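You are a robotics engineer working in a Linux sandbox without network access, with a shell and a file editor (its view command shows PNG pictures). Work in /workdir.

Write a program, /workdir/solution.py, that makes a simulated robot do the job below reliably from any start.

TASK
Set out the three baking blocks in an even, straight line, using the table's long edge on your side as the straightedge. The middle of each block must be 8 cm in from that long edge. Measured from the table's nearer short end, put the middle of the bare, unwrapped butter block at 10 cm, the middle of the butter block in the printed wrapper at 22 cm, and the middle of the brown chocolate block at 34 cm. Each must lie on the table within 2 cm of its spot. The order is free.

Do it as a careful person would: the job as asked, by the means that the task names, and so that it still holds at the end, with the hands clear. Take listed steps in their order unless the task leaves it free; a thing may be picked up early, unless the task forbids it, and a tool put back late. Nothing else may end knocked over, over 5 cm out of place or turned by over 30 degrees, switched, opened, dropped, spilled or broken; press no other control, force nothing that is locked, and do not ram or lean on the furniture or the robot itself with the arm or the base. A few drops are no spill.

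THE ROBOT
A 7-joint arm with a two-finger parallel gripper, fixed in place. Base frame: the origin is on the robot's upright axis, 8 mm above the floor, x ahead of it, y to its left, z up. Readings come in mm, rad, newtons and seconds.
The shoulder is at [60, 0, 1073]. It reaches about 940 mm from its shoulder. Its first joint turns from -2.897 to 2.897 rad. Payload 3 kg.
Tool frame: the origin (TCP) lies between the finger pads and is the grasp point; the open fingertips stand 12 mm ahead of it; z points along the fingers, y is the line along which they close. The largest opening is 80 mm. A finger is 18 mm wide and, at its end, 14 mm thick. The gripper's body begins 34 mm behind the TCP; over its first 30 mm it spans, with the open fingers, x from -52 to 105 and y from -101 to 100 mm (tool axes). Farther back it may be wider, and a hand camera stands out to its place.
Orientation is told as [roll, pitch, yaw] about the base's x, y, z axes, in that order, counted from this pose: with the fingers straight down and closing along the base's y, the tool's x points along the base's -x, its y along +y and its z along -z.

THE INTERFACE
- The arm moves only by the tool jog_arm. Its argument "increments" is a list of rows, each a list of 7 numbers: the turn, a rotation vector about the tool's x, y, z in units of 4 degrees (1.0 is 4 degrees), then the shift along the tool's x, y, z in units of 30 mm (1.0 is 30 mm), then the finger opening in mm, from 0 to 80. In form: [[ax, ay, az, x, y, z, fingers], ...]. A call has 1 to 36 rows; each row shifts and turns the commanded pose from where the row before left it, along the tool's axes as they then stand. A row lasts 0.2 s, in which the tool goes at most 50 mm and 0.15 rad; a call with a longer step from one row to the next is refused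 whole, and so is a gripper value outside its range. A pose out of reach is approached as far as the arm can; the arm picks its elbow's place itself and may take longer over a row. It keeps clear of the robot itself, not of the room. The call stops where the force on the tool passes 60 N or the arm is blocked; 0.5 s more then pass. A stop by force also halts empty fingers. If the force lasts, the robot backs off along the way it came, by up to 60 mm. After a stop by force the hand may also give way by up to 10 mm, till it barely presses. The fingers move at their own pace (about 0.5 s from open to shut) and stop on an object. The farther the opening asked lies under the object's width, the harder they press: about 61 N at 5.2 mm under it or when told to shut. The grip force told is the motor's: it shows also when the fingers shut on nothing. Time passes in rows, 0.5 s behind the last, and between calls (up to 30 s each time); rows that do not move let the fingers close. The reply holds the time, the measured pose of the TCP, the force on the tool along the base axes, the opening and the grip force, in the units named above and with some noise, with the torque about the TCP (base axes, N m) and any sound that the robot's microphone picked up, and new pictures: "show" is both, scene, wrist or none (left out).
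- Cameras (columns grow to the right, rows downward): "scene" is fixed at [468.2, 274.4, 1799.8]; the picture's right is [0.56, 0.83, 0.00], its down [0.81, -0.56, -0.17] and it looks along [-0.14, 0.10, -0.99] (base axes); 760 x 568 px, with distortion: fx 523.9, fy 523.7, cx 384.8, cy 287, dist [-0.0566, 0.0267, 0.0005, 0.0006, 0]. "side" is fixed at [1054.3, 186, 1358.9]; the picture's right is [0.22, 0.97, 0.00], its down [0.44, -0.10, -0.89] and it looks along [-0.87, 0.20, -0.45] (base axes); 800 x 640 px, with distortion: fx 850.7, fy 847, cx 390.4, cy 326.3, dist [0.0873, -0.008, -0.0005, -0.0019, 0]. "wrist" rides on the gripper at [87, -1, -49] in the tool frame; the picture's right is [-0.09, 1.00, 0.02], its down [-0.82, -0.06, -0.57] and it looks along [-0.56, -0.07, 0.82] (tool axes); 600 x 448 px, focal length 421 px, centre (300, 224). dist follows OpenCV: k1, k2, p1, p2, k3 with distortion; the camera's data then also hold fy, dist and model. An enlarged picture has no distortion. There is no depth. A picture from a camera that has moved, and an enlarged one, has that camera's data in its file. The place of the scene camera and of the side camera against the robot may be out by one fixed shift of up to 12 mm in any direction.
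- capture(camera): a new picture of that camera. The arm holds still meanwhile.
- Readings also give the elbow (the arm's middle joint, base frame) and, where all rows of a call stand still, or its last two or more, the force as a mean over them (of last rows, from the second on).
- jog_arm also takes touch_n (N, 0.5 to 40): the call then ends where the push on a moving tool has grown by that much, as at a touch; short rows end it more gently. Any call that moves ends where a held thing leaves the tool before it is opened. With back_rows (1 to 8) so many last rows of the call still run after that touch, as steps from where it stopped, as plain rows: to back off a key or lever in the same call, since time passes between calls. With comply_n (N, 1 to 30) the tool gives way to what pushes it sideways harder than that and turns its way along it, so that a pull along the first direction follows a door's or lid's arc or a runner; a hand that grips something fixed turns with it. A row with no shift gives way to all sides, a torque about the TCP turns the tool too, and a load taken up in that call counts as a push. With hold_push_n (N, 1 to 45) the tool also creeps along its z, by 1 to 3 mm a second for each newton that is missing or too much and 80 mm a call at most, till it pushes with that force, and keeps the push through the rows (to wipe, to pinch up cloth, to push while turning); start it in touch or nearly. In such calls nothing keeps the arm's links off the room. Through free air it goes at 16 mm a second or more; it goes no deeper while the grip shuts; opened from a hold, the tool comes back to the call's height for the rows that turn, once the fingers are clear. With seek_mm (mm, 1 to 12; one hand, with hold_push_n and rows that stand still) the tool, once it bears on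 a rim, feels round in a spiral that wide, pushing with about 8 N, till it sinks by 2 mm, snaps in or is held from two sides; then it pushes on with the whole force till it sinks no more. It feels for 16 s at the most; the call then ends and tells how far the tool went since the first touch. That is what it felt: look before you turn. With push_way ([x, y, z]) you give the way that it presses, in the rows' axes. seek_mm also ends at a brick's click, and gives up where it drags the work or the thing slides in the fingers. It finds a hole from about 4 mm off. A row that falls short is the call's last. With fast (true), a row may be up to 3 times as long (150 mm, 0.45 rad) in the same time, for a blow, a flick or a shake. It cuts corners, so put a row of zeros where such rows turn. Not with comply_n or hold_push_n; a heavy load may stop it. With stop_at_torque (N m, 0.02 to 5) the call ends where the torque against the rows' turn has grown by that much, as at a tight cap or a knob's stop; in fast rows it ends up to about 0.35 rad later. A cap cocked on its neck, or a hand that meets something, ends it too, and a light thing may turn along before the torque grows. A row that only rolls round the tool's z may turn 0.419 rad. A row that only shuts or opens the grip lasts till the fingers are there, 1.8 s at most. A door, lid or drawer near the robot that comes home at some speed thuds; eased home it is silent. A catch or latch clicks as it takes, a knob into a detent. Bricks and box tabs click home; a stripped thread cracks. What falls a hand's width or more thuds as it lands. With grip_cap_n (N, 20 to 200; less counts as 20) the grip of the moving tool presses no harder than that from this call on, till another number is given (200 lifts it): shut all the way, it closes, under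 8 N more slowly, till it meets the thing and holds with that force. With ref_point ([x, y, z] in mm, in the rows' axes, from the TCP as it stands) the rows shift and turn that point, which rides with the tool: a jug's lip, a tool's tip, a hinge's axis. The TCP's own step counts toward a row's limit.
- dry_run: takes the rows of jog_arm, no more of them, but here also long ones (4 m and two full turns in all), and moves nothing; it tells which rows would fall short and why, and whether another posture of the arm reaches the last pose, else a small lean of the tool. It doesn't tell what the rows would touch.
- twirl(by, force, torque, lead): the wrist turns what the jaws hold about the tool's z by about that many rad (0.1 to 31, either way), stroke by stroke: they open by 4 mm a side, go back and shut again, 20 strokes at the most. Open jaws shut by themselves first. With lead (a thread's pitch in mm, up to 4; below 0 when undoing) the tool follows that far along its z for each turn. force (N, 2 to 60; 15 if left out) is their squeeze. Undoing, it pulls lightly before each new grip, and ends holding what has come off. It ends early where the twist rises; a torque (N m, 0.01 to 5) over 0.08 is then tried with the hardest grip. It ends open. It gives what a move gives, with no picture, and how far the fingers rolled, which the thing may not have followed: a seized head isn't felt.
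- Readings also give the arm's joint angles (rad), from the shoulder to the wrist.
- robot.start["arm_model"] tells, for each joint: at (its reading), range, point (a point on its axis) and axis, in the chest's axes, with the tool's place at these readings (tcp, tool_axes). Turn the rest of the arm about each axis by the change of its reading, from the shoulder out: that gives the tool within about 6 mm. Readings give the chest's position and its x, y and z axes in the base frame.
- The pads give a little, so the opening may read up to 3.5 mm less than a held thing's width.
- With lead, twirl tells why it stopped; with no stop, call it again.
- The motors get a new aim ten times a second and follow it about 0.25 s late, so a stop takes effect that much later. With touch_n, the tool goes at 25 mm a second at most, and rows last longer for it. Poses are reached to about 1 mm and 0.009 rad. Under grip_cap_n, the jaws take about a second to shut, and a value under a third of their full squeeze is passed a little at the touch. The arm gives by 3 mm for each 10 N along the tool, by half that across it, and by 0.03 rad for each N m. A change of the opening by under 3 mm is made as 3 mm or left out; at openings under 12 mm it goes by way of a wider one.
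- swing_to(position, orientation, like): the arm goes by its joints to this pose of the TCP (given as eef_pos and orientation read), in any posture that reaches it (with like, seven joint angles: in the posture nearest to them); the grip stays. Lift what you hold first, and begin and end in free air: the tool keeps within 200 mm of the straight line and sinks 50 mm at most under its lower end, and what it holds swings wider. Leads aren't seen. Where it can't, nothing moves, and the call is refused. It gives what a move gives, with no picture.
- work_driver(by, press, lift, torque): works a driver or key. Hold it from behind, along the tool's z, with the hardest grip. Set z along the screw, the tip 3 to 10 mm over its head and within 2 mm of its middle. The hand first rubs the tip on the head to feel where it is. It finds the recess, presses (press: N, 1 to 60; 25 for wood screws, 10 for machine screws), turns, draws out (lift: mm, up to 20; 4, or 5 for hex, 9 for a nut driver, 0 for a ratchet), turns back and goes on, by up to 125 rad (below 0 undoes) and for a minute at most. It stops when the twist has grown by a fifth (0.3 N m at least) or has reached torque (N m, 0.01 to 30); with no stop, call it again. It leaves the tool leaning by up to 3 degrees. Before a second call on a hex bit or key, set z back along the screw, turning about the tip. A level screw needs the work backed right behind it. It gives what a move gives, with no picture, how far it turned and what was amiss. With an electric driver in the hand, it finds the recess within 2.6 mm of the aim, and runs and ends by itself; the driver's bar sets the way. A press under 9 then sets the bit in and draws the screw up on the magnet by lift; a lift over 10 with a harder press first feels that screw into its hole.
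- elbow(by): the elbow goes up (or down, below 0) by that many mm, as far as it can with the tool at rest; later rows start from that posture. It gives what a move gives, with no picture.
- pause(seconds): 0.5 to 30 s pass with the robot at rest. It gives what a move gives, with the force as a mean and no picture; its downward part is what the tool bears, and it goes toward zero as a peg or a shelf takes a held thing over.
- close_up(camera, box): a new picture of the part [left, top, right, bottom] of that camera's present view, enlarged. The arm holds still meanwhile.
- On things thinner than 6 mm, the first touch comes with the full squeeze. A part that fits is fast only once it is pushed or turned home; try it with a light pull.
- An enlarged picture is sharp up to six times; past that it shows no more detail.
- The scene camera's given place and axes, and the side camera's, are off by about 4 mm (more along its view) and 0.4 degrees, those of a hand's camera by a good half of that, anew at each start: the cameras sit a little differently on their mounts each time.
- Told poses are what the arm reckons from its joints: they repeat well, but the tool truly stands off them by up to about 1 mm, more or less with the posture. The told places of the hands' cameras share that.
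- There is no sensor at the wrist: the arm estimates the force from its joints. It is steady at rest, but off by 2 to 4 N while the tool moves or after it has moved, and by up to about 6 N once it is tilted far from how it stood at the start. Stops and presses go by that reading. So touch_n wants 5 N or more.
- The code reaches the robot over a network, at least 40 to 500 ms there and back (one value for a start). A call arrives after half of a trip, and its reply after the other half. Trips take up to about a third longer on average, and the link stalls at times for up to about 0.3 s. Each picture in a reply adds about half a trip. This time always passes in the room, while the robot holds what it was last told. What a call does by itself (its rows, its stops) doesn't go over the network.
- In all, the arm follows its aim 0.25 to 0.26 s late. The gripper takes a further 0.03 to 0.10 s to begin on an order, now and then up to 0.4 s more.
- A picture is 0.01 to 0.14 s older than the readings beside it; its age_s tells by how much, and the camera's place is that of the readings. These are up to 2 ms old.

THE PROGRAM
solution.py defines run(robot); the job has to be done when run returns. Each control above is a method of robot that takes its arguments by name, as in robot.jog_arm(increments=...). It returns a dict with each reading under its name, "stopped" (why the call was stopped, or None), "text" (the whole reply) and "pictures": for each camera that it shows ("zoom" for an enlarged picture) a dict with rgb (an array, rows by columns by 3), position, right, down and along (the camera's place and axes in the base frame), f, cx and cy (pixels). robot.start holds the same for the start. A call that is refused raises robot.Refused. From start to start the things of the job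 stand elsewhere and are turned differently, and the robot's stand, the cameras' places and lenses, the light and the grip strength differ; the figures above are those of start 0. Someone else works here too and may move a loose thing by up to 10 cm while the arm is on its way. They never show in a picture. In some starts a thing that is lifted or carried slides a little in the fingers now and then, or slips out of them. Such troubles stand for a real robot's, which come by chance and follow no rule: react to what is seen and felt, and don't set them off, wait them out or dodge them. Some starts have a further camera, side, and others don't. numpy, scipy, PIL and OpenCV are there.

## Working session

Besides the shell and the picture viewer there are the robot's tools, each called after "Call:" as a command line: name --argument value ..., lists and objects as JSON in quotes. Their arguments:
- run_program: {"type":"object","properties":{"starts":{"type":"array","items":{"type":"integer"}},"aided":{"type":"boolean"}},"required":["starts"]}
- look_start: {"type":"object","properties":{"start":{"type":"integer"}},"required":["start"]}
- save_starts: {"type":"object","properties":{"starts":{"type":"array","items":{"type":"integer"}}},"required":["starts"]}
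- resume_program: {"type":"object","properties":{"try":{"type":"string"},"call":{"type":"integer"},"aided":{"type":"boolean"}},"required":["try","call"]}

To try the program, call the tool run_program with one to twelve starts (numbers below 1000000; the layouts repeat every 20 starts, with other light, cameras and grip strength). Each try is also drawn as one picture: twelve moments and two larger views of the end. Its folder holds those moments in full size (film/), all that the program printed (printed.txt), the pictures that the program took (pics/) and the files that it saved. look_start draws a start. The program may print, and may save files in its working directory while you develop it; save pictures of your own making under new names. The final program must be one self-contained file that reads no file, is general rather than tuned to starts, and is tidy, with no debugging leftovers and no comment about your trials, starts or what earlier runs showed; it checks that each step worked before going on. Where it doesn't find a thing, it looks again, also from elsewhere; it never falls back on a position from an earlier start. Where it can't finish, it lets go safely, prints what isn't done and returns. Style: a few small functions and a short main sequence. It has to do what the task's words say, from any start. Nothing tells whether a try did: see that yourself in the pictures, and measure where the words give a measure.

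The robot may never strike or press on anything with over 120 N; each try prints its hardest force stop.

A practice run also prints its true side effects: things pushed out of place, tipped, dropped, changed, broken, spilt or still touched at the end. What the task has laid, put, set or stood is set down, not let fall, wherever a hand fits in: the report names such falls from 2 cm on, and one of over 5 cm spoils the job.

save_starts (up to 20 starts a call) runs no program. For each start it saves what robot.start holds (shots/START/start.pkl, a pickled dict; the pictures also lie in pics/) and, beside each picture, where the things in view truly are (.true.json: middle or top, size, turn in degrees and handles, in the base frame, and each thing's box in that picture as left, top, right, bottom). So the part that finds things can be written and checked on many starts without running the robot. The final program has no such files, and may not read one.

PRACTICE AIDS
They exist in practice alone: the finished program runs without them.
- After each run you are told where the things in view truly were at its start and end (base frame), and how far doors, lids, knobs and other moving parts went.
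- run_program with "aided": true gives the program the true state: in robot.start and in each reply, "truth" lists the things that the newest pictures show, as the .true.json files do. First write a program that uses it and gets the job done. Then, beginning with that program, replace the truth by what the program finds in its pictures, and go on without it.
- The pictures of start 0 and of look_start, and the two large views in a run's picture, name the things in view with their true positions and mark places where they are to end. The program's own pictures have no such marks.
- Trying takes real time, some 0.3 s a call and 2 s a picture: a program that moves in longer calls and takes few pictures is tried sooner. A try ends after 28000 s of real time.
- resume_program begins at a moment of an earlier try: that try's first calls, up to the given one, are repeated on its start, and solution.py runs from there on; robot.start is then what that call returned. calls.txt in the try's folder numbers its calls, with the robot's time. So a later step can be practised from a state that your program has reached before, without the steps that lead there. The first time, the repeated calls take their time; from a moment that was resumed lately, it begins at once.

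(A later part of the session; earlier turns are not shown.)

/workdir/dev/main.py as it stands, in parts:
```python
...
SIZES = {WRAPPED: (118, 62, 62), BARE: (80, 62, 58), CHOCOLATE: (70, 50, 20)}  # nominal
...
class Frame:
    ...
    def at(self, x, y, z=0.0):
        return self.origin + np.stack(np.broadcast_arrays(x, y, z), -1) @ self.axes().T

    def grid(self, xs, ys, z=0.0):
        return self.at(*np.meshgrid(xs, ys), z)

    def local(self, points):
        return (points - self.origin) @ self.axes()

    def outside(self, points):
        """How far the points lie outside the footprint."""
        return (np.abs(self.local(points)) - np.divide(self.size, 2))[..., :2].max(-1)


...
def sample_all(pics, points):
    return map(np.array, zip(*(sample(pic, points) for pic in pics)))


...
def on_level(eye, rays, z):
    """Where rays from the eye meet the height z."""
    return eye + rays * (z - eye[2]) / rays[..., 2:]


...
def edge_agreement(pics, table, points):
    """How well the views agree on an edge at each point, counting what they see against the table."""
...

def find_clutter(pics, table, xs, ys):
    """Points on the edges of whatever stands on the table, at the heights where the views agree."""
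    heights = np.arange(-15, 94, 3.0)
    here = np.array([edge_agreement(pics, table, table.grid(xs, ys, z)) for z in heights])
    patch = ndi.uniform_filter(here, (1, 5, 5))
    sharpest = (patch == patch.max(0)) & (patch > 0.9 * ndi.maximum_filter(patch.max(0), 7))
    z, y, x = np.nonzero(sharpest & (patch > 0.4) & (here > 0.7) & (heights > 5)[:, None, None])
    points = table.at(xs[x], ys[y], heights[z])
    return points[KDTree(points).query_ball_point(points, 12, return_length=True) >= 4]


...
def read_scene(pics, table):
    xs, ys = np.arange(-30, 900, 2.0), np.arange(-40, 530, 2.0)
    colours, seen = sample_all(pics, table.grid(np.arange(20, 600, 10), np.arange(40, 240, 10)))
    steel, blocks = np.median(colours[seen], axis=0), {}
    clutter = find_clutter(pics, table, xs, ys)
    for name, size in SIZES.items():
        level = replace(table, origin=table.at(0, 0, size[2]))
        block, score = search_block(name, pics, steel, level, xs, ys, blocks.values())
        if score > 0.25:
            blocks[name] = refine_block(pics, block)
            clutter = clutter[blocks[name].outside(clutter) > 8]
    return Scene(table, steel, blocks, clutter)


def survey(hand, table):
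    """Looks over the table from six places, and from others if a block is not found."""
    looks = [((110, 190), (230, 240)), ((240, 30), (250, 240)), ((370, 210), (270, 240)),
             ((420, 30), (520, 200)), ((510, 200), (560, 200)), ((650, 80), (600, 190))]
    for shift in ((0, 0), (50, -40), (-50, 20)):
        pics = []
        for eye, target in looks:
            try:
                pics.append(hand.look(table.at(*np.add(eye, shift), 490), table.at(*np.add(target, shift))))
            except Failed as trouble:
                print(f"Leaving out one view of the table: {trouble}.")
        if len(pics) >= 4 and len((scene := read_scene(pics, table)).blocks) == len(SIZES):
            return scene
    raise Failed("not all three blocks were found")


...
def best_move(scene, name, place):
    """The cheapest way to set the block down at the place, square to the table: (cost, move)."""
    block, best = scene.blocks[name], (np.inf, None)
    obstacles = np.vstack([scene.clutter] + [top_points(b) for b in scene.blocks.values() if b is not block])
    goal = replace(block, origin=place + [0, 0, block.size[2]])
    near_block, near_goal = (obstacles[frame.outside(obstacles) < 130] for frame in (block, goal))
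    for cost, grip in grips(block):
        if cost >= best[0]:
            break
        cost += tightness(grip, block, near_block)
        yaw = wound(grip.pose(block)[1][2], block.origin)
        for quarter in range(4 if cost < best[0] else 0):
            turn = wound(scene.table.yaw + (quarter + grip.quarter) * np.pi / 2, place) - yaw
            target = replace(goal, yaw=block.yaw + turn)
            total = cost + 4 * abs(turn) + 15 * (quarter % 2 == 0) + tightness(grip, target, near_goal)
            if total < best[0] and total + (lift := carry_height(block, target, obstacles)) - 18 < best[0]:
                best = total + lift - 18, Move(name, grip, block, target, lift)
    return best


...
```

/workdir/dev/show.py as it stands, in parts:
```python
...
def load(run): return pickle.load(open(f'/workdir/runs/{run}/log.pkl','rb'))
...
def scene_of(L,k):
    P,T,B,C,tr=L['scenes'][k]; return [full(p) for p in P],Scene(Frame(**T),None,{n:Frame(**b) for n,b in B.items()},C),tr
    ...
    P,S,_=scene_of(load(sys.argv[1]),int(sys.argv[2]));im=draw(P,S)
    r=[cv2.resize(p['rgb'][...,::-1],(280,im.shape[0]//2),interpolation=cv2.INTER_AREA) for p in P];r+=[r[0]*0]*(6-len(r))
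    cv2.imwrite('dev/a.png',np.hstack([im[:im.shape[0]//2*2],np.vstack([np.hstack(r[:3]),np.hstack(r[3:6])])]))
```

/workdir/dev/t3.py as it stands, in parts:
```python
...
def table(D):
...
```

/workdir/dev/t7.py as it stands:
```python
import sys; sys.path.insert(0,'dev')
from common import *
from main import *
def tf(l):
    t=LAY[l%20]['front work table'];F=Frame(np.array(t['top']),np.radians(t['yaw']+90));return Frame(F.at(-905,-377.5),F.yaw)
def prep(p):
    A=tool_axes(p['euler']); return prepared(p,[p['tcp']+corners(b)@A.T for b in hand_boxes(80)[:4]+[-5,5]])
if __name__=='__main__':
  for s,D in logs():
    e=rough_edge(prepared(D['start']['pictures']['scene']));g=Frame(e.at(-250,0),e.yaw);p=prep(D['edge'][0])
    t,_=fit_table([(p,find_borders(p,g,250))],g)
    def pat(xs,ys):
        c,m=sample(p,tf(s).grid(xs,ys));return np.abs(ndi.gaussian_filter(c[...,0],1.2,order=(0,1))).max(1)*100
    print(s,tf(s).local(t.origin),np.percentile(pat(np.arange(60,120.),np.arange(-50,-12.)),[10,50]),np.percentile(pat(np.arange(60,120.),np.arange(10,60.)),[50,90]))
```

View /workdir/dev/a.png

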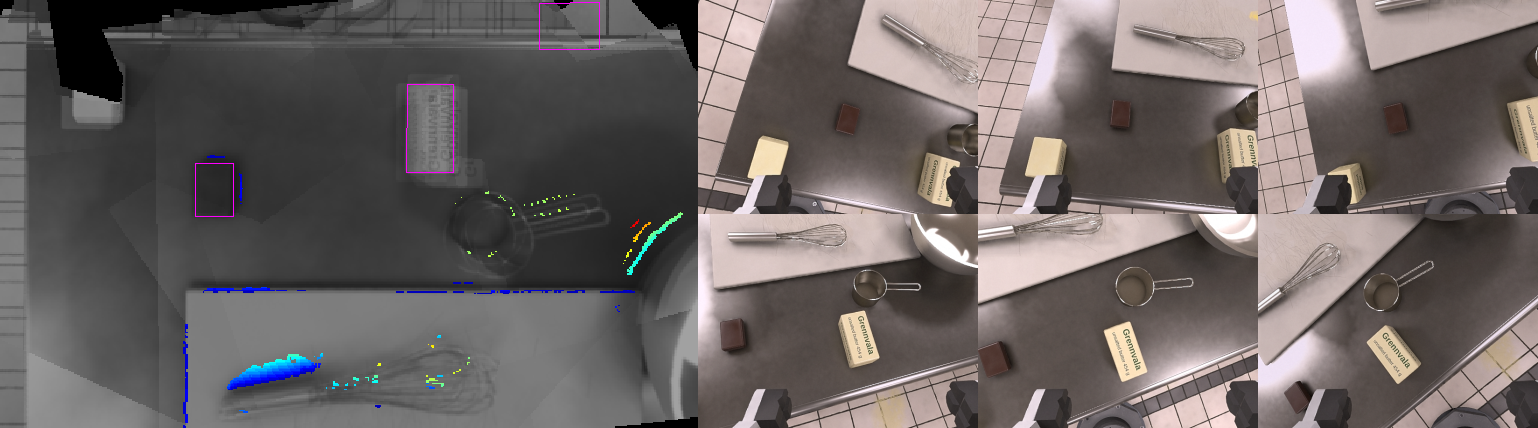

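```bash
cd /workdir && cat > dev/ed.py <<'E'
class Ed:
    def __init__(s,f='/workdir/dev/main.py'): s.f=f; s.s=open(f).read()
    def rep(s,a,b):
        assert s.s.count(a)==1,(s.s.count(a),a)
        s.s=s.s.replace(a,b)
    def between(s,a,b,new):
        i=s.s.index(a);j=s.s.index(b,i) if b else len(s.s);s.s=s.s[:i]+new+s.s[j:]
    def save(s): open(s.f,'w').write(s.s)
E
cat > dev/t9.py <<'E'
from show import *
import main
def sweep(pics,table,xs,ys,heights,mode):
    out=[]
    for z in heights:
        points=table.grid(xs,ys,z)
        colours, seen = sample_all(pics, points)
        for pic, shown in zip(pics, seen):
            behind = table.local(on_level(pic["position"], points - pic["position"], table.origin[2]))
            shown &= (behind[..., 0] > 8) & (behind[..., 1] > 30)
        down, across = np.gradient(colours[..., 0], axis=(1, 2))
        edges = (across + 1j * down) * seen
        e2=np.abs(edges)**2
        if mode==0: edges /= np.sqrt(ndi.uniform_filter(e2, (1, 5, 5)) + 0.03 ** 2)
        else:
            edges=ndi.uniform_filter(edges**2,(1,2+mode%2,2+mode%2)); edges/=ndi.maximum_filter(np.abs(edges),(1,5,5))+0.03**2
        count = seen.sum(0)
        out.append((np.abs(edges.sum(0)) ** 2 - (np.abs(edges) ** 2).sum(0)) / np.maximum(count * (count - 1), 6))
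    return np.array(out)
if __name__=='__main__':
    P,S,_=scene_of(load(sys.argv[1]),int(sys.argv[2]))
    xs,ys=np.arange(-30,900,2.),np.arange(-40,530,2.);H=np.arange(-15,94,3.)
    ims=[]
    for mode in (0,1):
        here=sweep(P,S.table,xs,ys,H,mode);patch=ndi.uniform_filter(here,(1,5,5))
        a=cv2.applyColorMap(np.uint8(np.clip(H[patch.argmax(0)]*2.5+20,0,255)),cv2.COLORMAP_JET)*np.clip(patch.max(0)/(0.5,0.25)[mode],0,1)[...,None]
        ims.append(cv2.resize(np.uint8(a),None,fx=1.7,fy=1.7,interpolation=0))
        for u,n in ((290,215),(260,168),(400,348),(218,380)):
            i,j=int((n+40)/2),int((u+30)/2);print(mode,u,n,(patch[:14,i-1:i+2,j-1:j+2].max((1,2))*100).round())
    cv2.imwrite('dev/a.png',np.hstack(ims))
E
python3 dev/t9.py 014_start0 1
```

```text
0 290 215 [46. 49. 54. 60. 64. 65. 67. 72. 80. 81. 77. 68. 59. 48.]
0 260 168 [64. 66. 68. 71. 73. 76. 78. 80. 80. 75. 69. 64. 54. 44.]
0 400 348 [43. 46. 61. 77. 89. 97. 95. 91. 87. 75. 64. 53. 34. 16.]
0 218 380 [-2. -2. -1. -1.  2.  9. 17. 17. 15. 30. 40. 30. 14.  5.]
1 290 215 [13. 16. 18. 21. 22. 25. 25. 26. 29. 29. 29. 27. 24. 21.]
1 260 168 [20. 22. 25. 28. 30. 31. 32. 32. 32. 30. 30. 27. 25. 24.]
1 400 348 [25. 28. 32. 37. 39. 40. 41. 40. 36. 27. 18. 13.  9.  5.]
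1 218 380 [ 1.  3.  4.  6.  8. 13. 20. 28. 33. 31. 29. 26. 22. 18.]
```

View /workdir/dev/a.png

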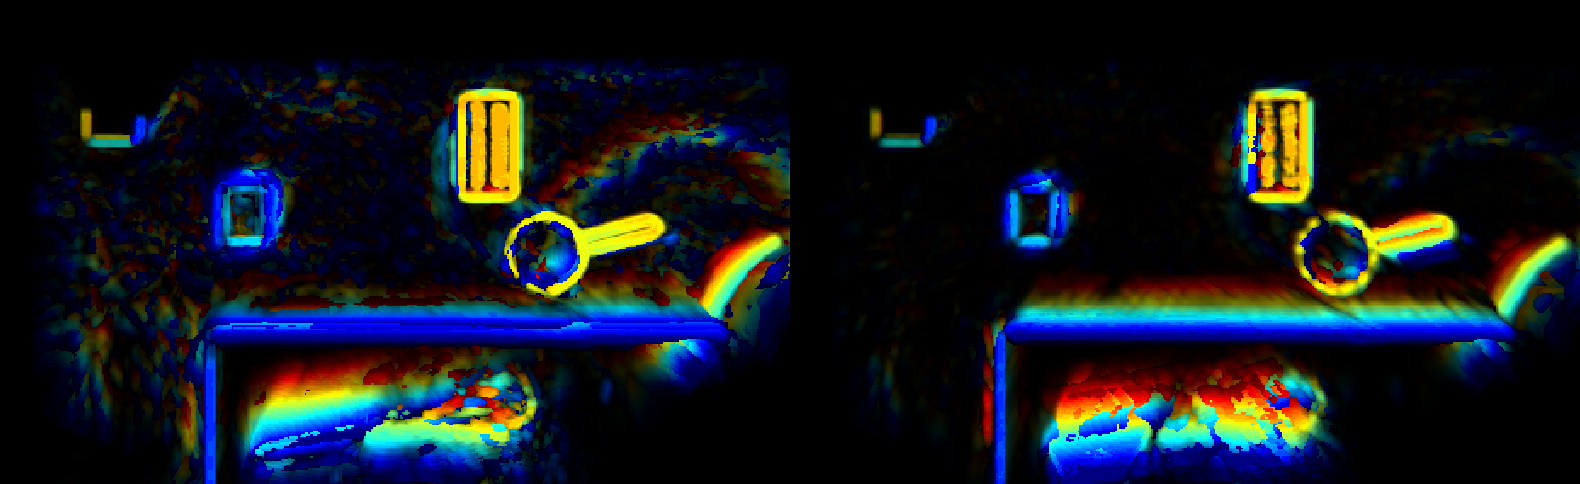

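```bash
cd /workdir && cat > dev/t10.py <<'E'
from show import *
def sweep(pics,table,xs,ys,heights,eps):
    out=[]
    for z in heights:
        points=table.grid(xs,ys,z)
        colours, seen = sample_all(pics, points)
        for pic, shown in zip(pics, seen):
            behind = table.local(on_level(pic["position"], points - pic["position"], table.origin[2]))
            shown &= (behind[..., 0] > 8) & (behind[..., 1] > 30)
        g=colours[...,0]
        edges=(g-ndi.uniform_filter(g,(1,5,5)))*seen
        edges /= np.sqrt(ndi.uniform_filter(edges**2, (1, 5, 5)) + eps ** 2)
        count = seen.sum(0)
        out.append((edges.sum(0) ** 2 - (edges ** 2).sum(0)) / np.maximum(count * (count - 1), 6))
    return np.array(out)
if __name__=='__main__':
    P,S,_=scene_of(load(sys.argv[1]),int(sys.argv[2]))
    xs,ys=np.arange(-30,900,2.),np.arange(-40,530,2.);H=np.arange(-15,94,3.)
    ims=[]
    for eps in (0.02,0.035):
        here=sweep(P,S.table,xs,ys,H,eps);patch=ndi.uniform_filter(here,(1,5,5))
        col=cv2.applyColorMap(np.uint8(np.clip(H[patch.argmax(0)]*2.5+20,0,255)),cv2.COLORMAP_JET)
        a=col*np.clip(patch.max(0)/0.4,0,1)[...,None]
        m=patch.max(0);keep=(m>0.2)&(m>0.8*ndi.maximum_filter(m,5))
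        col[H[patch.argmax(0)]<5]=(128,128,128)
        ims.append(cv2.resize(np.vstack([np.uint8(a),col*keep[...,None]]),None,fx=1.5,fy=1.5,interpolation=0))
        for u,n in ((290,215),(260,168),(400,348),(218,380)):
            i,j=int((n+40)/2),int((u+30)/2);print(eps,u,n,(patch[:14,i-1:i+2,j-1:j+2].max((1,2))*100).round())
    cv2.imwrite('dev/a.png',np.hstack(ims))
E
python3 dev/t10.py 014_start0 1
```

```text
0.02 290 215 [ 7.  7.  7. 10. 12. 10. 11. 10. 22. 30. 25. 19. 12.  5.]
0.02 260 168 [ 4.  3.  1.  2.  5. 12. 21. 31. 34. 26. 19. 11.  4.  3.]
0.02 400 348 [23. 28. 36. 59. 74. 82. 76. 61. 52. 51. 54. 52. 50. 37.]
0.02 218 380 [ -2.  -4.  -6.  -6.  -7.   5.  22.  21.  22.  61.  56.  16. -14. -14.]
0.035 290 215 [ 3.  3.  3.  4.  6.  4.  5.  5. 16. 21. 17. 13.  9.  4.]
0.035 260 168 [ 2.  1.  0.  2.  4.  8. 13. 21. 25. 19. 14.  9.  4.  5.]
0.035 400 348 [18. 23. 33. 56. 71. 78. 73. 58. 42. 41. 44. 42. 41. 31.]
0.035 218 380 [ -2.  -4.  -5.  -6.  -6.   2.  17.  20.  24.  55.  48.  13. -12. -12.]
```

View /workdir/dev/a.png

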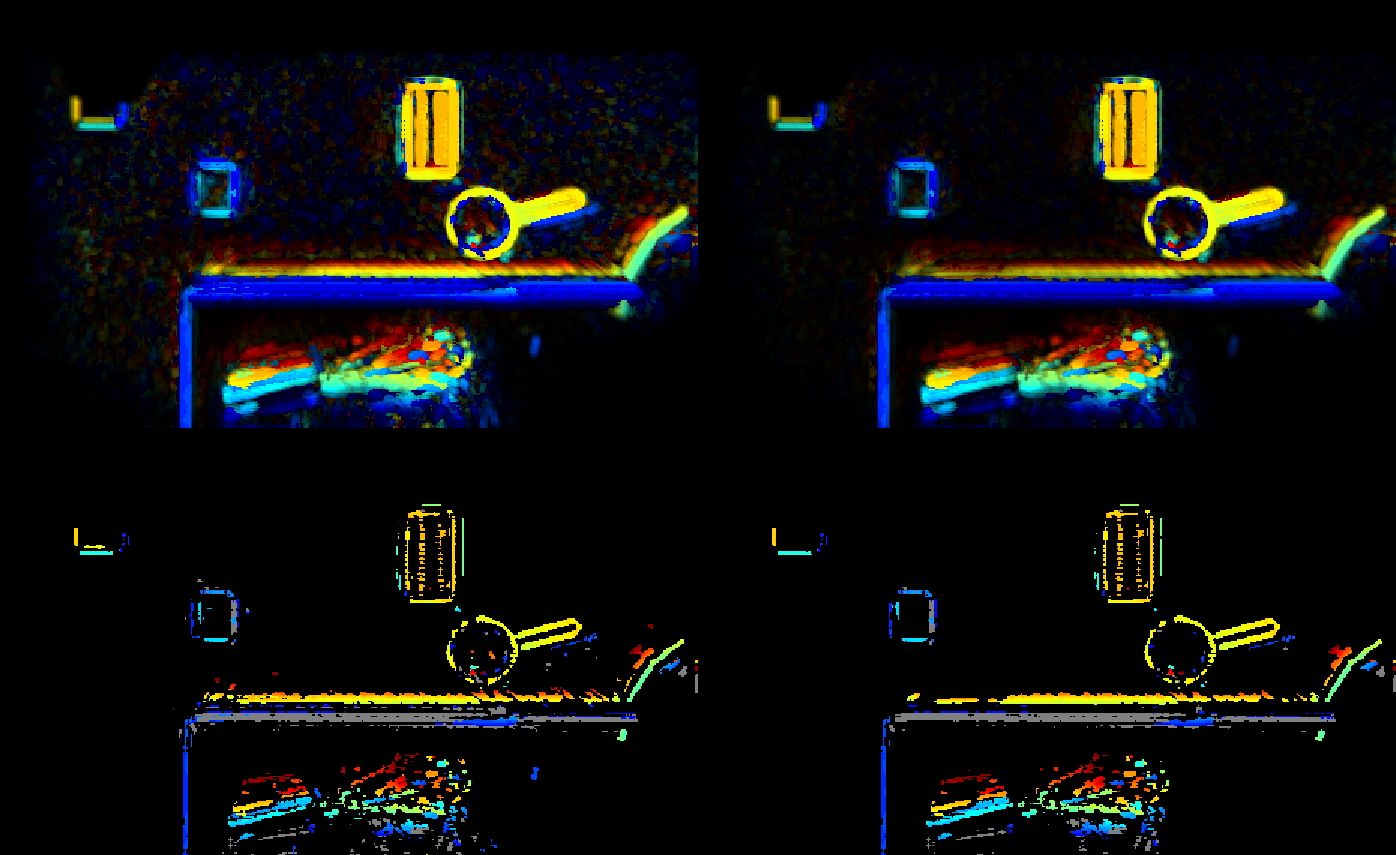

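```bash
cd /workdir && python3 - <<'E'
import sys; sys.path.insert(0,'dev')
from ed import Ed
e=Ed()
e.between('    down, across = np.gradient(colours','def find_clutter','''    grey, count = colours[..., 0], seen.sum(0)
    detail = (grey - ndi.uniform_filter(grey, (1, 5, 5))) * seen
    detail /= np.sqrt(ndi.uniform_filter(detail ** 2, (1, 5, 5)) + 0.035 ** 2)
    return (detail.sum(0) ** 2 - (detail ** 2).sum(0)) / np.maximum(count * (count - 1), 6)


''')
e.between('    heights = np.arange(-15, 94','    return points[KDTree','''    heights = np.arange(-12, 94, 3.0)
    sweep = ndi.uniform_filter([edge_agreement(pics, table, table.grid(xs, ys, z)) for z in heights], (1, 5, 5))
    score, height = sweep.max(0), heights[sweep.argmax(0)]
    sharp = (score > 0.2) & (score > 0.8 * ndi.maximum_filter(score, 7)) & (height > -8)
    points = table.grid(xs, ys, np.maximum(height, 14))[sharp]  # an edge on the top is a low thing's foot
''')
e.between('    """Looks over the table from six','    for shift in ((0, 0)','''    """Looks over the table from many places, and from others if a block is not found."""
    looks = [((70, 70), (170, 110)), ((130, 210), (230, 260)), ((230, 0), (250, 240)), ((300, 140), (220, 120)),
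             ((390, 240), (330, 240)), ((440, 30), (520, 200)), ((530, 180), (560, 180)), ((660, 100), (600, 190))]
''')
e.rep('len(pics) >= 4','len(pics) >= 5')
e.rep('''    for name, size in SIZES.items():
        level = replace(table, origin=table.at(0, 0, size[2]))
''','''    for name, size in SIZES.items():
        level = replace(table, origin=table.at(0, 0, size[2]))
''')
e.rep('if score > 0.25:','if score > 0.25 and table.local(block.origin)[:2].min() > 12:')
e.rep('''            total = cost + 4''','''            if target.outside(near_goal).min(initial=np.inf) < 8:
                continue
            total = cost + 4''')
e.save()
e=Ed('dev/show.py')
e.rep("(280,im.shape[0]//2),interpolation=cv2.INTER_AREA) for p in P];r+=[r[0]*0]*(6-len(r))","(220,im.shape[0]//2),interpolation=cv2.INTER_AREA) for p in P];r+=[r[0]*0]*(8-len(r))")
e.rep("np.hstack(r[:3]),np.hstack(r[3:6])","np.hstack(r[:4]),np.hstack(r[4:8])")
e.save()
E
cat dev/main.py dev/debug_tail.py > solution.py; df -h /workdir | tail -1; du -sh runs/014_start0
```

```text
/dev/vda        252G  2.7G   79G   4% /
88M	runs/014_start0
```

Call:
run_program --starts '[1,2,3,7,9,10,11,13,17,19]' --aided true

```text
start 1: the program ran to its end; ended at 785 s after 424 calls; force stops 0; side effects: butter broken; picture: runs/015_start1/film.png
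truly, at the start (base frame, mm): opened butter block middle [558.0, 470.0, 924.0], turned -150.0 degrees; butter block middle [593.0, 338.0, 926.0], turned -132.0 degrees; chocolate block middle [339.0, 695.0, 905.0], turned -132.0 degrees
truly, at the end (base frame, mm): opened butter block middle [218.0, 585.0, 924.0], turned -133.0 degrees; butter block middle [591.0, 339.0, 926.0], turned -133.0 degrees; chocolate block middle [395.0, 422.0, 905.0], turned -131.0 degrees; steel measuring cup middle [803.0, 329.0, 926.0], turned -14.0 degrees
Leaving out one view of the corner: the table's edge is not in view.
Broke off moving the wrapped butter: it is not in the fingers.
Broke off moving the wrapped butter: it is not in the fingers.
Broke off moving the wrapped butter: it is not in the fingers.
Broke off moving the wrapped butter: it is not in the fingers.
Broke off moving the wrapped butter: it is not in the fingers.
Broke off moving the wrapped butter: it is not in the fingers.
Broke off moving the wrapped butter: it is not in the fingers.
Broke off moving the wrapped butter: it is not in the fingers.
Broke off moving the wrapped butter: it is not in the fingers.
Broke off moving the wrapped butter: it is not in the fingers.
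Broke off moving the wrapped butter: it is not in the fingers.
Broke off moving the wrapped butter: it is not in the fingers.
Not finished: too many attempts. Not seen on its spot: wrapped butter.

start 2: the program ran to its end; ended at 685 s after 373 calls; force stops 0; side effects: none; picture: runs/015_start2/film.png
truly, at the start (base frame, mm): opened butter block middle [684.0, 333.0, 919.0], turned -156.0 degrees; butter block middle [681.0, 169.0, 921.0], turned -137.0 degrees; chocolate block middle [578.0, 660.0, 900.0], turned -137.0 degrees
truly, at the end (base frame, mm): opened butter block middle [305.0, 498.0, 919.0], turned -137.0 degrees; butter block middle [681.0, 169.0, 921.0], turned -137.0 degrees; chocolate block middle [471.0, 325.0, 900.0], turned -137.0 degrees; steel measuring cup middle [817.0, 252.0, 921.0], turned -13.0 degrees
Broke off moving the wrapped butter: it is not where it was.
Broke off moving the wrapped butter: it is not where it was.
Broke off moving the wrapped butter: it is not where it was.
Broke off moving the wrapped butter: it is not where it was.
Broke off moving the wrapped butter: it is not where it was.
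Broke off moving the wrapped butter: it is not where it was.
Broke off moving the wrapped butter: it is not where it was.
Broke off moving the wrapped butter: it is not where it was.
Broke off moving the wrapped butter: it is not where it was.
Broke off moving the wrapped butter: it is not where it was.
Broke off moving the wrapped butter: it is not where it was.
Broke off moving the wrapped butter: it is not where it was.
Not finished: too many attempts. Not seen on its spot: wrapped butter.

start 3: the program ran to its end; ended at 275 s after 128 calls; force stops 0; side effects: butter broken; picture: runs/015_start3/film.png
truly, at the start (base frame, mm): opened butter block middle [514.0, 368.0, 918.0], turned 103.0 degrees; butter block middle [609.0, 327.0, 920.0], turned -129.0 degrees; chocolate block middle [529.0, 600.0, 899.0], turned -129.0 degrees
truly, at the end (base frame, mm): opened butter block middle [242.0, 561.0, 918.0], turned 51.0 degrees; butter block middle [333.0, 483.0, 920.0], turned -129.0 degrees; chocolate block middle [427.0, 410.0, 899.0], turned -129.0 degrees; steel measuring cup middle [782.0, 412.0, 920.0], turned -23.0 degrees
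All three blocks lie on their spots.

start 7: the program ran to its end; ended at 381 s after 220 calls; force stops 0; side effects: none; picture: runs/015_start7/film.png
truly, at the start (base frame, mm): opened butter block middle [493.0, 272.0, 916.0], turned 179.0 degrees; front work table top [1063.0, 85.0, 887.0], turned -141.0 degrees; butter block middle [682.0, 249.0, 918.0], turned -141.0 degrees; chocolate block middle [594.0, 420.0, 897.0], turned -141.0 degrees
truly, at the end (base frame, mm): opened butter block middle [331.0, 528.0, 916.0], turned -141.0 degrees; front work table top [1063.0, 85.0, 887.0], turned -141.0 degrees; butter block middle [407.0, 433.0, 918.0], turned -141.0 degrees; chocolate block middle [482.0, 340.0, 897.0], turned -141.0 degrees; steel measuring cup middle [846.0, 198.0, 918.0], turned -40.0 degrees
Broke off moving the wrapped butter: it is not where it was.
Broke off moving the wrapped butter: it is not where it was.
Broke off moving the wrapped butter: it is not where it was.
Broke off moving the wrapped butter: it is not where it was.
All three blocks lie on their spots.

start 9: the program ran to its end; ended at 228 s after 128 calls; force stops 0; side effects: butter broken; picture: runs/015_start9/film.png
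truly, at the start (base frame, mm): opened butter block middle [607.0, 492.0, 919.0], turned -83.0 degrees; butter block middle [505.0, 293.0, 921.0], turned -134.0 degrees; chocolate block middle [451.0, 783.0, 900.0], turned -134.0 degrees
truly, at the end (base frame, mm): opened butter block middle [282.0, 561.0, 919.0], turned 46.0 degrees; butter block middle [365.0, 476.0, 921.0], turned -134.0 degrees; chocolate block middle [453.0, 395.0, 900.0], turned 136.0 degrees; steel measuring cup middle [797.0, 335.0, 921.0], turned -12.0 degrees
Broke off moving the wrapped butter: it is not in the fingers.
All three blocks lie on their spots.

start 10: the program ran to its end; ended at 68 s after 35 calls; force stops 0; side effects: none; picture: runs/015_start10/film.png
truly, at the start (base frame, mm): opened butter block middle [567.0, -268.0, 912.0], turned 127.0 degrees; butter block middle [592.0, -405.0, 914.0], turned -180.0 degrees; chocolate block middle [763.0, 53.0, 893.0], turned -180.0 degrees; steel measuring cup middle [781.0, -365.0, 914.0], turned -71.0 degrees
truly, at the end (base frame, mm): opened butter block middle [567.0, -268.0, 912.0], turned 127.0 degrees; butter block middle [592.0, -405.0, 914.0], turned -180.0 degrees; chocolate block middle [763.0, 53.0, 893.0], turned -180.0 degrees; steel measuring cup middle [781.0, -365.0, 914.0], turned -71.0 degrees
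Not finished: the hand has no room to move the blocks. Not seen on its spot: wrapped butter, bare butter, chocolate.

start 11: the program ran to its end; ended at 664 s after 369 calls; force stops 0; side effects: butter cut broken; picture: runs/015_start11/film.png
truly, at the start (base frame, mm): opened butter block middle [570.0, 275.0, 914.0], turned 123.0 degrees; butter block middle [681.0, 342.0, 916.0], turned -130.0 degrees; chocolate block middle [591.0, 591.0, 895.0], turned -130.0 degrees
truly, at the end (base frame, mm): opened butter block middle [569.0, 270.0, 914.0], turned 123.0 degrees; butter block middle [681.0, 342.0, 916.0], turned -130.0 degrees; chocolate block middle [591.0, 591.0, 895.0], turned -130.0 degrees; steel measuring cup middle [838.0, 387.0, 916.0], turned -34.0 degrees
Broke off moving the bare butter: it is not in the fingers.
Broke off moving the bare butter: it is not in the fingers.
Broke off moving the bare butter: it is not in the fingers.
Broke off moving the bare butter: it is not where it was.
Broke off moving the bare butter: it is not where it was.
Broke off moving the bare butter: it is not where it was.
Broke off moving the bare butter: it is not where it was.
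Broke off moving the bare butter: it is not where it was.
Broke off moving the bare butter: it is not where it was.
Broke off moving the bare butter: it is not where it was.
Broke off moving the bare butter: it is not where it was.
Broke off moving the bare butter: it is not where it was.
Broke off moving the bare butter: it is not where it was.
Broke off moving the bare butter: it is not where it was.
Not finished: too many attempts. Not seen on its spot: wrapped butter, bare butter, chocolate.

start 13: the program ran to its end; ended at 229 s after 128 calls; force stops 0; side effects: none; picture: runs/015_start13/film.png
truly, at the start (base frame, mm): opened butter block middle [454.0, 480.0, 912.0], turned -27.0 degrees; butter block middle [606.0, 339.0, 914.0], turned -132.0 degrees; chocolate block middle [361.0, 665.0, 893.0], turned -132.0 degrees
truly, at the end (base frame, mm): opened butter block middle [190.0, 577.0, 912.0], turned 48.0 degrees; butter block middle [279.0, 497.0, 914.0], turned -132.0 degrees; chocolate block middle [369.0, 419.0, 893.0], turned -132.0 degrees; steel measuring cup middle [742.0, 377.0, 913.0], turned -40.0 degrees
All three blocks lie on their spots.

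start 17: the program ran to its end; ended at 62 s after 35 calls; force stops 0; side effects: none; picture: runs/015_start17/film.png
truly, at the start (base frame, mm): opened butter block middle [584.0, 457.0, 922.0], turned 17.0 degrees; front work table top [1067.0, 295.0, 893.0], turned -130.0 degrees; butter block middle [663.0, 259.0, 924.0], turned -130.0 degrees; chocolate block middle [513.0, 564.0, 903.0], turned -130.0 degrees
truly, at the end (base frame, mm): opened butter block middle [584.0, 457.0, 922.0], turned 17.0 degrees; front work table top [1067.0, 295.0, 893.0], turned -130.0 degrees; butter block middle [663.0, 259.0, 924.0], turned -130.0 degrees; chocolate block middle [513.0, 564.0, 903.0], turned -130.0 degrees; steel measuring cup middle [841.0, 373.0, 923.0], turned -21.0 degrees
Leaving out one view of the corner: the table's edge is not in view.
Not finished: the hand has no room to move the blocks. Not seen on its spot: wrapped butter, bare butter, chocolate.

start 19: the program ran to its end; ended at 282 s after 128 calls; force stops 0; side effects: none; picture: runs/015_start19/film.png
truly, at the start (base frame, mm): opened butter block middle [485.0, 320.0, 912.0], turned 72.0 degrees; front work table top [1055.0, 269.0, 883.0], turned -130.0 degrees; butter block middle [662.0, 224.0, 914.0], turned -130.0 degrees; chocolate block middle [474.0, 701.0, 893.0], turned -130.0 degrees
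truly, at the end (base frame, mm): opened butter block middle [247.0, 550.0, 912.0], turned 51.0 degrees; front work table top [1055.0, 269.0, 883.0], turned -130.0 degrees; butter block middle [339.0, 473.0, 914.0], turned -129.0 degrees; chocolate block middle [436.0, 401.0, 893.0], turned -129.0 degrees; steel measuring cup middle [764.0, 383.0, 913.0], turned -64.0 degrees
All three blocks lie on their spots.
```

```bash
cd /workdir && for s in 1 3 9 11; do echo "== $s"; grep -v "swing_to" runs/015_start$s/debug.txt | sed 's/stopped in row \([0-9]*\).*got/STOP\1/; s/None .*//; s/array//g' | cut -c1-200 | awk '!/^    /{print;next} ($(NF)+0>5 || /STOP/){print}' | head -42; done
```

```text
== 1
TABLE [ 84.1 596.7 900. ] 317.48 [ 0. -0. -0.]
TABLE [ 90.2 592.1 900. ] 317.46 [2.  0.5 3.7]
    jog_arm 36 6 42.2 [335.0, 546.5, 908.5] [-0.6, -0.6, 0.9] 80.1 0.2 STOP29  [ 1.1  0.4  0.   2.  -0.   0.8  0.3]
TOP [ 90.2 592.1 896.5] [895.0, 895.0, 895.0]
  search wrapped butter 8 0.81 [592.3 337.7 958.5]
  search bare butter 8 0.68 [556.8 470.6 954.5]
  search chocolate 8 0.48 [337.8 693.3 916.5]
SCENE 6.9 3586 ('wrap', ([542., 152.]), ([-0.7, -0.3])) ('bare', ([426.8, 225.7]), ([-0.8, -0.2])) ('choc', ([114.1, 243.9]), ([ 0.1, -0.4]))
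MOVE 7.8 bare butter [ 2.  0.  0. 20. 62. 80.] [100.  80.  58.] turn 17 lift 18
  search bare butter 1 0.75 [561.7 470.1 954.5]
LOOK [-0.  -1.1 -0. ] 0.2 [0.8 0.9]
    jog_arm 3  97.3 [557.8, 468.8, 935.4] [-0.8, 1.1, 0.2] 59.1 17.2 
    jog_arm 2  98.5 [557.8, 469.0, 952.6] [-0.5, 1.7, -3.8] 59.1 17.4 
    jog_arm 18  102.8 [218.1, 585.0, 951.6] [-0.1, -0.8, -4.3] 59.1 16.8 
    jog_arm 2 6 104.0 [218.6, 584.7, 946.8] [0.9, 0.5, -4.5] 59.1 17.5 
    jog_arm 12 6 106.9 [218.3, 584.5, 935.2] [-0.2, -0.2, -2.7] 59.1 16.8 STOP11  [ 1.1  0.3  0.2  2.  -0.1  0.8 -2.6]
  search wrapped butter 8 0.79 [592.3 337.7 958.5]
  search bare butter 8 0.79 [217.8 586.3 954.5]
  search chocolate 8 0.49 [337.8 693.3 916.5]
SCENE 5.8 3327 ('wrap', ([542.5, 152. ]), ([-0.4, -0.7])) ('bare', ([98.7, 82. ]), ([0.4, 0.8])) ('choc', ([114.2, 243.9]), ([ 0.2, -0.4]))
MOVE 0.7 chocolate [ 0.  0. 20.  4. 50. 74.] [340.  80.  20.] turn 0 lift 32
  search chocolate 1 0.74 [343.3 699.  916.5]
LOOK [-0.  -0.1 -0. ] -1.9 [-0.2 -0.4]
    jog_arm 3  156.1 [325.5, 680.2, 913.4] [0.3, 1.3, -0.8] 49.8 16.3 
    jog_arm 4  157.6 [325.4, 680.0, 944.7] [0.4, 0.6, -2.1] 49.8 17.1 
    jog_arm 14  161.1 [381.0, 406.5, 945.5] [0.2, 0.0, 0.0] 49.8 16.8 
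    jog_arm 5 6 162.9 [381.8, 406.6, 924.2] [0.8, 0.7, -0.4] 49.8 16.8 
    jog_arm 12 6 166.0 [381.8, 406.5, 912.9] [0.4, -0.3, -0.1] 49.8 16.8 STOP12  [ 0.9  0.2  0.   2.3 -0.   0.7 -3.1]
  search wrapped butter 8 0.8 [592.3 337.7 958.5]
  search bare butter 8 0.82 [217.8 586.3 954.5]
  search chocolate 8 0.57 [394.6 424.  916.5]
SCENE 6.0 3429 ('wrap', ([542.5, 152. ]), ([-0.4, -0.7])) ('bare', ([98.8, 81.9]), ([0.3, 0.7])) ('choc', ([338. ,  81.2]), ([-0.9,  1.5]))
MOVE 0.1 wrapped butter [ 2.  0.  0. 20. 62. 80.] [220.  80.  62.] turn 0 lift 38
  search wrapped butter 1 0.61 [589.9 334.4 958.5]
LOOK [ 0.   0.1 -0. ] 0.1 [-0.7 -0.3]
    jog_arm 3  216.2 [592.3, 337.8, 938.4] [-0.5, -1.2, 1.6] 56.4 15.6 
    jog_arm 4  217.8 [592.4, 337.2, 976.1] [-0.4, 0.2, -4.7] 54.6 16.5 
    jog_arm 6 6 219.7 [592.7, 337.6, 949.7] [-0.9, -0.3, -4.5] 54.3 16.6 
    jog_arm 11 6 222.4 [592.9, 337.3, 940.9] [-0.6, -0.5, -3.1] 54.3 16.2 STOP10  [ 0.6  0.4  0.   1.9 -0.   0.9 -0.3]
  search wrapped butter 8 0.68 [592.3 337.7 958.5]
  search bare butter 8 0.81 [217.8 586.3 954.5]
  search chocolate 8 0.58 [394.6 424.  916.5]
== 3
TABLE [112.4 564.  900. ] 320.33 [-0.  0.  0.]
TABLE [114.2 562.5 900. ] 320.55 [ 1.6  1.  -2.3]
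    jog_arm 36 6 43.0 [311.7, 576.2, 902.1] [0.8, 2.7, 0.6] 79.9 0.1 STOP32  [ 1.1  0.4  0.   1.9 -0.   0.8  0.3]
TOP [114.2 562.5 890.1] [889.0, 889.0, 889.0]
  search wrapped butter 8 0.7 [608.9 326.4 952.1]
  search bare butter 8 0.81 [513.9 368.3 948.1]
  search chocolate 8 0.54 [529.9 598.6 910.1]
SCENE 7.0 2829 ('wrap', ([531.9, 132.8]), ([0.2, 0. ])) ('bare', ([432.1, 104.2]), ([0.1, 0.4])) ('choc', ([297.7, 292.5]), ([ 1. , -0.9]))
MOVE 6.1 bare butter [ 2.  0.  0. 20. 62. 80.] [100.  80.  58.] turn -53 lift 80
  search bare butter 1 0.72 [514.6 366.4 948.1]
LOOK [ 0.  -0.1  0. ] -0.4 [ 0.3 -0. ]
    jog_arm 3  100.0 [514.4, 368.5, 927.9] [3.0, 3.0, 2.0] 59.9 16.8 
    jog_arm 9  102.7 [514.0, 368.8, 1007.0] [-0.1, 1.9, -3.4] 59.9 17.2 
    jog_arm 17  106.9 [242.1, 560.8, 1008.8] [-0.5, 2.8, -2.5] 59.9 16.8 
    jog_arm 14 6 110.5 [241.9, 561.1, 940.0] [1.0, 1.4, -2.7] 59.9 16.8 
    jog_arm 12 6 113.8 [242.5, 561.5, 927.8] [2.3, 3.8, -2.9] 59.9 16.9 STOP12  [ 0.9  0.3  0.4  2.1 -0.2  0.8  0.5]
  search wrapped butter 8 0.68 [608.9 326.4 952.1]
  search bare butter 8 0.86 [243.5 562.3 948.1]
  search chocolate 8 0.53 [529.9 598.6 910.1]
SCENE 6.0 2788 ('wrap', ([531.9, 132.9]), ([0.3, 0.1])) ('bare', ([99.2, 81.5]), ([0.6, 1.4])) ('choc', ([297.6, 292.4]), ([ 0.8, -0.9]))
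MOVE 1.5 chocolate [ 0.  0. 10.  4. 50. 74.] [340.  80.  20.] turn 0 lift 72
  search chocolate 1 0.76 [532.3 602.2 910.1]
LOOK [-0. -0.  0.] -0.2 [-0.2 -1.2]
    jog_arm 3  167.3 [522.7, 591.4, 907.0] [0.7, 1.5, -0.1] 49.6 17.8 
    jog_arm 8  169.7 [523.5, 591.3, 978.9] [-0.6, 0.5, -2.5] 49.6 17.2 
    jog_arm 11  172.7 [420.7, 401.3, 977.3] [-0.3, 3.6, -0.9] 49.6 17.5 
    jog_arm 12 6 175.9 [420.3, 401.4, 918.9] [2.0, 1.6, -1.1] 49.6 17.6 
    jog_arm 12 6 179.1 [420.8, 401.9, 906.7] [1.3, 2.8, -1.6] 49.6 17.8 STOP12  [ 0.5  0.2  0.4  2.3 -0.1  0.7 -3.1]
  search wrapped butter 8 0.68 [608.9 326.4 952.1]
  search bare butter 8 0.83 [243.5 562.3 948.1]
  search chocolate 8 0.55 [427.3 411.  910.1]
SCENE 5.8 2786 ('wrap', ([531.9, 132.8]), ([0.2, 0. ])) ('bare', ([99.5, 81.2]), ([0.7, 1. ])) ('choc', ([337.9,  82.2]), ([0.4, 1.3]))
MOVE 0.3 wrapped butter [ 2.  0.  0. 20. 62. 80.] [220.  80.  62.] turn 0 lift 69
  search wrapped butter 1 0.65 [608.  325.5 952.1]
LOOK [0.  0.4 0. ] 1.2 [ 0.2 -0.6]
    jog_arm 3  232.0 [609.4, 327.1, 932.5] [0.5, 2.4, 2.0] 57.0 15.8 
    jog_arm 7  234.2 [609.8, 326.5, 1001.3] [0.2, 0.6, -4.3] 55.1 16.1 
    jog_arm 16  238.6 [333.6, 483.3, 1001.6] [2.9, 1.2, -5.5] 55.1 16.0 
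    jog_arm 12 6 241.9 [333.6, 483.8, 944.4] [0.4, 1.5, -6.5] 54.8 17.2 
    jog_arm 12 6 244.8 [333.9, 483.8, 934.5] [1.7, -0.5, -2.8] 54.8 16.6 STOP10  [ 0.8  0.2  0.2  2.2 -0.1  0.8  0.2]
  search wrapped butter 8 0.69 [333.6 482.9 952.1]
  search bare butter 8 0.84 [243.5 562.3 948.1]
== 9
TABLE [153.1 580.7 900. ] 315.29 [-0. -0. -0.]
TABLE [152.8 573.3 900. ] 315.9 [ 1.1  5.4 -2.8]
    jog_arm 36 6 39.8 [338.6, 583.6, 902.1] [-0.3, 1.5, 4.3] 79.9 0.0 STOP31  [ 1.1  0.5  0.   1.8 -0.   0.8  0.3]
TOP [152.8 573.3 890.1] [890.0, 890.0, 890.0]
  search wrapped butter 8 0.72 [506.6 294.5 952.1]
  search bare butter 8 0.73 [606.7 492.7 948.1]
  search chocolate 8 0.25 [452.2 781.7 910.1]
SCENE 6.1 3267 ('wrap', ([447.6,  45.6]), ([1. , 1.5])) ('bare', ([381.8, 257.5]), ([-0.8,  0.5])) ('choc', ([ 69.1, 359.2]), ([1.5, 0.1]))
MOVE 3.1 bare butter [ 2.  0.  0. 20. 62. 80.] [100.  80.  58.] turn 129 lift 18
  search bare butter 1 0.52 [606.5 490.6 948.1]
LOOK [-0.  -0.6 -0. ] 0.9 [0.7 1.3]
    jog_arm 3  89.0 [606.4, 492.5, 929.4] [-1.7, -0.3, 3.5] 57.8 16.4 
    jog_arm 2  90.1 [606.0, 492.6, 947.0] [-2.3, -1.4, -2.0] 57.8 16.3 
    jog_arm 21  95.1 [280.0, 559.7, 946.6] [0.4, -1.1, -1.2] 57.8 16.0 
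    jog_arm 2 6 96.2 [280.3, 559.9, 939.8] [-1.1, -0.8, -2.1] 57.8 16.5 
    jog_arm 12 6 98.9 [280.8, 559.8, 929.5] [-1.3, -0.1, -0.2] 57.8 17.0 STOP10  [ 0.7  0.4  0.5  2.  -0.2  0.8 -2.6]
  search wrapped butter 8 0.7 [506.6 294.5 952.1]
  search bare butter 8 0.81 [283.1 561.2 948.1]
  search chocolate 8 0.26 [450.8 780.2 910.1]
SCENE 6.4 3286 ('wrap', ([447.5,  45.3]), ([0.7, 1.4])) ('bare', ([101.5,  81.6]), ([0.5, 0.3])) ('choc', ([ 66.8, 358.9]), ([-0.5,  1.5]))
MOVE 0.3 chocolate [ 0.   0.4 10.   2.  50.  74. ] [340.  80.  20.] turn -90 lift 42
  search chocolate 1 0.79 [452.  783.2 910.1]
LOOK [0.  1.8 0. ] -0.6 [ 0.8 -0.3]
    jog_arm 3  142.3 [444.3, 777.2, 908.3] [-0.9, 0.3, 1.9] 49.3 18.9 
    jog_arm 5  143.9 [444.4, 777.0, 950.1] [-2.7, 0.3, -1.1] 49.3 18.9 
    jog_arm 19  148.4 [446.1, 400.2, 949.4] [-0.1, 3.4, 1.4] 49.3 19.0 
    jog_arm 6 6 150.2 [446.4, 400.0, 919.8] [-0.7, -1.1, 3.1] 49.3 18.8 
    jog_arm 12 6 153.2 [446.6, 400.6, 908.3] [-2.0, 0.4, 2.8] 49.3 18.7 STOP12  [ 1.4  0.3 -0.5  2.2 -0.4  0.8 -1.2]
  search wrapped butter 8 0.7 [506.6 294.5 952.1]
  search bare butter 8 0.83 [283.1 561.2 948.1]
  search chocolate 8 0.52 [452.6 396.9 910.1]
SCENE 6.0 2971 ('wrap', ([447.6,  45.4]), ([0.9, 1.4])) ('bare', ([101. ,  81.5]), ([0.1, 0.5])) ('choc', ([338.4,  81.7]), ([-0.3,  1.5]))
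MOVE 0.1 wrapped butter [ 0.  0.  0. 20. 62. 80.] [220.  80.  62.] turn 0 lift 38
  search wrapped butter 1 0.62 [505.9 294.4 952.1]
LOOK [ 0. -0. -0.] -0.2 [1.6 0.3]
    jog_arm 3  198.5 [506.0, 294.7, 931.2] [-1.9, -0.9, 4.8] 57.1 15.8 
    jog_arm 4  200.0 [505.7, 294.3, 969.3] [-2.6, 1.4, -5.2] 55.1 16.1 
    jog_arm 12  203.0 [366.6, 477.3, 970.4] [-2.6, 0.1, -3.9] 54.5 17.0 
    jog_arm 6 6 204.9 [366.1, 478.0, 944.5] [-1.3, -1.0, -2.8] 54.5 17.2 
    jog_arm 12 6 207.5 [366.1, 477.9, 932.8] [0.9, 0.1, -0.1] 54.5 17.0 STOP10  [ 1.   0.2  0.   2.1 -0.   0.8 -2.9]
  search wrapped butter 8 0.64 [365.1 479.  952.1]
  search bare butter 8 0.83 [283.1 561.2 948.1]
== 11
TABLE [145.2 589.  900. ] 320.21 [0. 0. 0.]
TABLE [143.2 591.8 900. ] 319.56 [-1.1 -0.4 -6.6]
    jog_arm 36 6 38.5 [327.1, 613.0, 896.4] [0.1, -0.3, 2.1] 80.0 0.0 STOP34  [ 1.2  0.6  0.   1.7 -0.   0.8  0.3]
TOP [143.2 591.8 884.4] [885.0, 885.0, 885.0]
  search wrapped butter 8 0.74 [680.8 343.8 946.4]
  search bare butter 8 0.74 [571.2 276.9 942.4]
  search chocolate 8 0.67 [590.1 591.9 904.4]
SCENE 6.9 2491 ('wrap', ([569.9, 159.5]), ([-0.7,  1.5])) ('bare', ([530.5,  37.6]), ([1.3, 1.3])) ('choc', ([340. , 290.1]), ([-0.9,  1. ]))
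MOVE 6.1 bare butter [ 2.   0.3 20.  20.  62.  80. ] [100.  80.  58.] turn -74 lift 18
  search bare butter 1 0.85 [570.8 273.5 942.4]
LOOK [-0.  -2.5  0. ] -0.5 [0.3 0.7]
    jog_arm 3  88.3 [558.3, 292.0, 923.5] [0.3, 0.1, 3.8] 52.3 13.1 
  search wrapped butter 8 0.74 [680.8 343.8 946.4]
  search bare butter 8 0.68 [571.4 274.1 942.4]
  search chocolate 8 0.67 [590.1 591.9 904.4]
SCENE 6.6 2573 ('wrap', ([569.9, 159.9]), ([-0.4,  1.8])) ('bare', ([531.4,  37.2]), ([0.7, 1.4])) ('choc', ([340. , 289.8]), ([-1.1,  0.8]))
MOVE 6.1 bare butter [ 2.   0.4 20.  20.  62.  80. ] [100.  80.  58.] turn -73 lift 18
  search bare butter 1 0.72 [567.7 270.5 942.4]
LOOK [ 0.  -2.3  0. ] 0.4 [0.8 0.9]
    jog_arm 3  138.2 [559.8, 291.3, 923.6] [0.3, -0.6, 3.4] 49.6 14.3 
  search wrapped butter 8 0.74 [680.8 343.8 946.4]
  search bare butter 8 0.61 [572.7 275.6 942.4]
  search chocolate 8 0.67 [590.1 591.9 904.4]
SCENE 6.0 2532 ('wrap', ([569.9, 159.6]), ([-0.6,  1.6])) ('bare', ([532.8,  37.5]), ([1. , 1.7])) ('choc', ([339.9, 290. ]), ([-1.,  1.]))
MOVE 5.4 bare butter [ 2.   0.4 20.  20.  62.  80. ] [100.  80.  58.] turn -73 lift 18
  search bare butter 1 0.68 [569.  269.8 942.4]
LOOK [ 0.  -6.3  0. ] -0.0 [0.9 4.5]
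    jog_arm 3  188.9 [557.1, 288.6, 923.4] [-0.2, -1.2, 5.6] 48.1 15.0 
  search wrapped butter 8 0.74 [680.8 343.8 946.4]
  search bare butter 8 0.6 [572.9 272.8 942.4]
  search chocolate 8 0.68 [590.1 591.9 904.4]
SCENE 5.6 2615 ('wrap', ([569.7, 159.6]), ([-0.7,  1.7])) ('bare', ([533.3,  35.4]), ([3. , 2.8])) ('choc', ([340.1, 290. ]), ([-0.9,  0.9]))
MOVE 5.8 bare butter [ 2.   0.3 20.  20.  62.  80. ] [100.  80.  58.] turn -77 lift 18
  search bare butter 1 0.67 [565.1 265.3 942.4]
  search wrapped butter 8 0.74 [680.8 343.8 946.4]
  search bare butter 8 0.6 [572.9 272.8 942.4]
  search chocolate 8 0.67 [590.1 591.9 904.4]
SCENE 6.0 2576 ('wrap', ([570. , 159.5]), ([-0.6,  1.4])) ('bare', ([533.5,  35.5]), ([3.2, 2.7])) ('choc', ([339.9, 290. ]), ([-1.,  1.]))
MOVE 5.3 bare butter [ 2.   0.3 20.  20.  62.  80. ] [100.  80.  58.] turn -76 lift 18
  search bare butter 1 0.68 [564.1 266.9 942.4]
  search wrapped butter 8 0.74 [680.8 343.8 946.4]
  search bare butter 8 0.59 [572.9 272.8 942.4]
```

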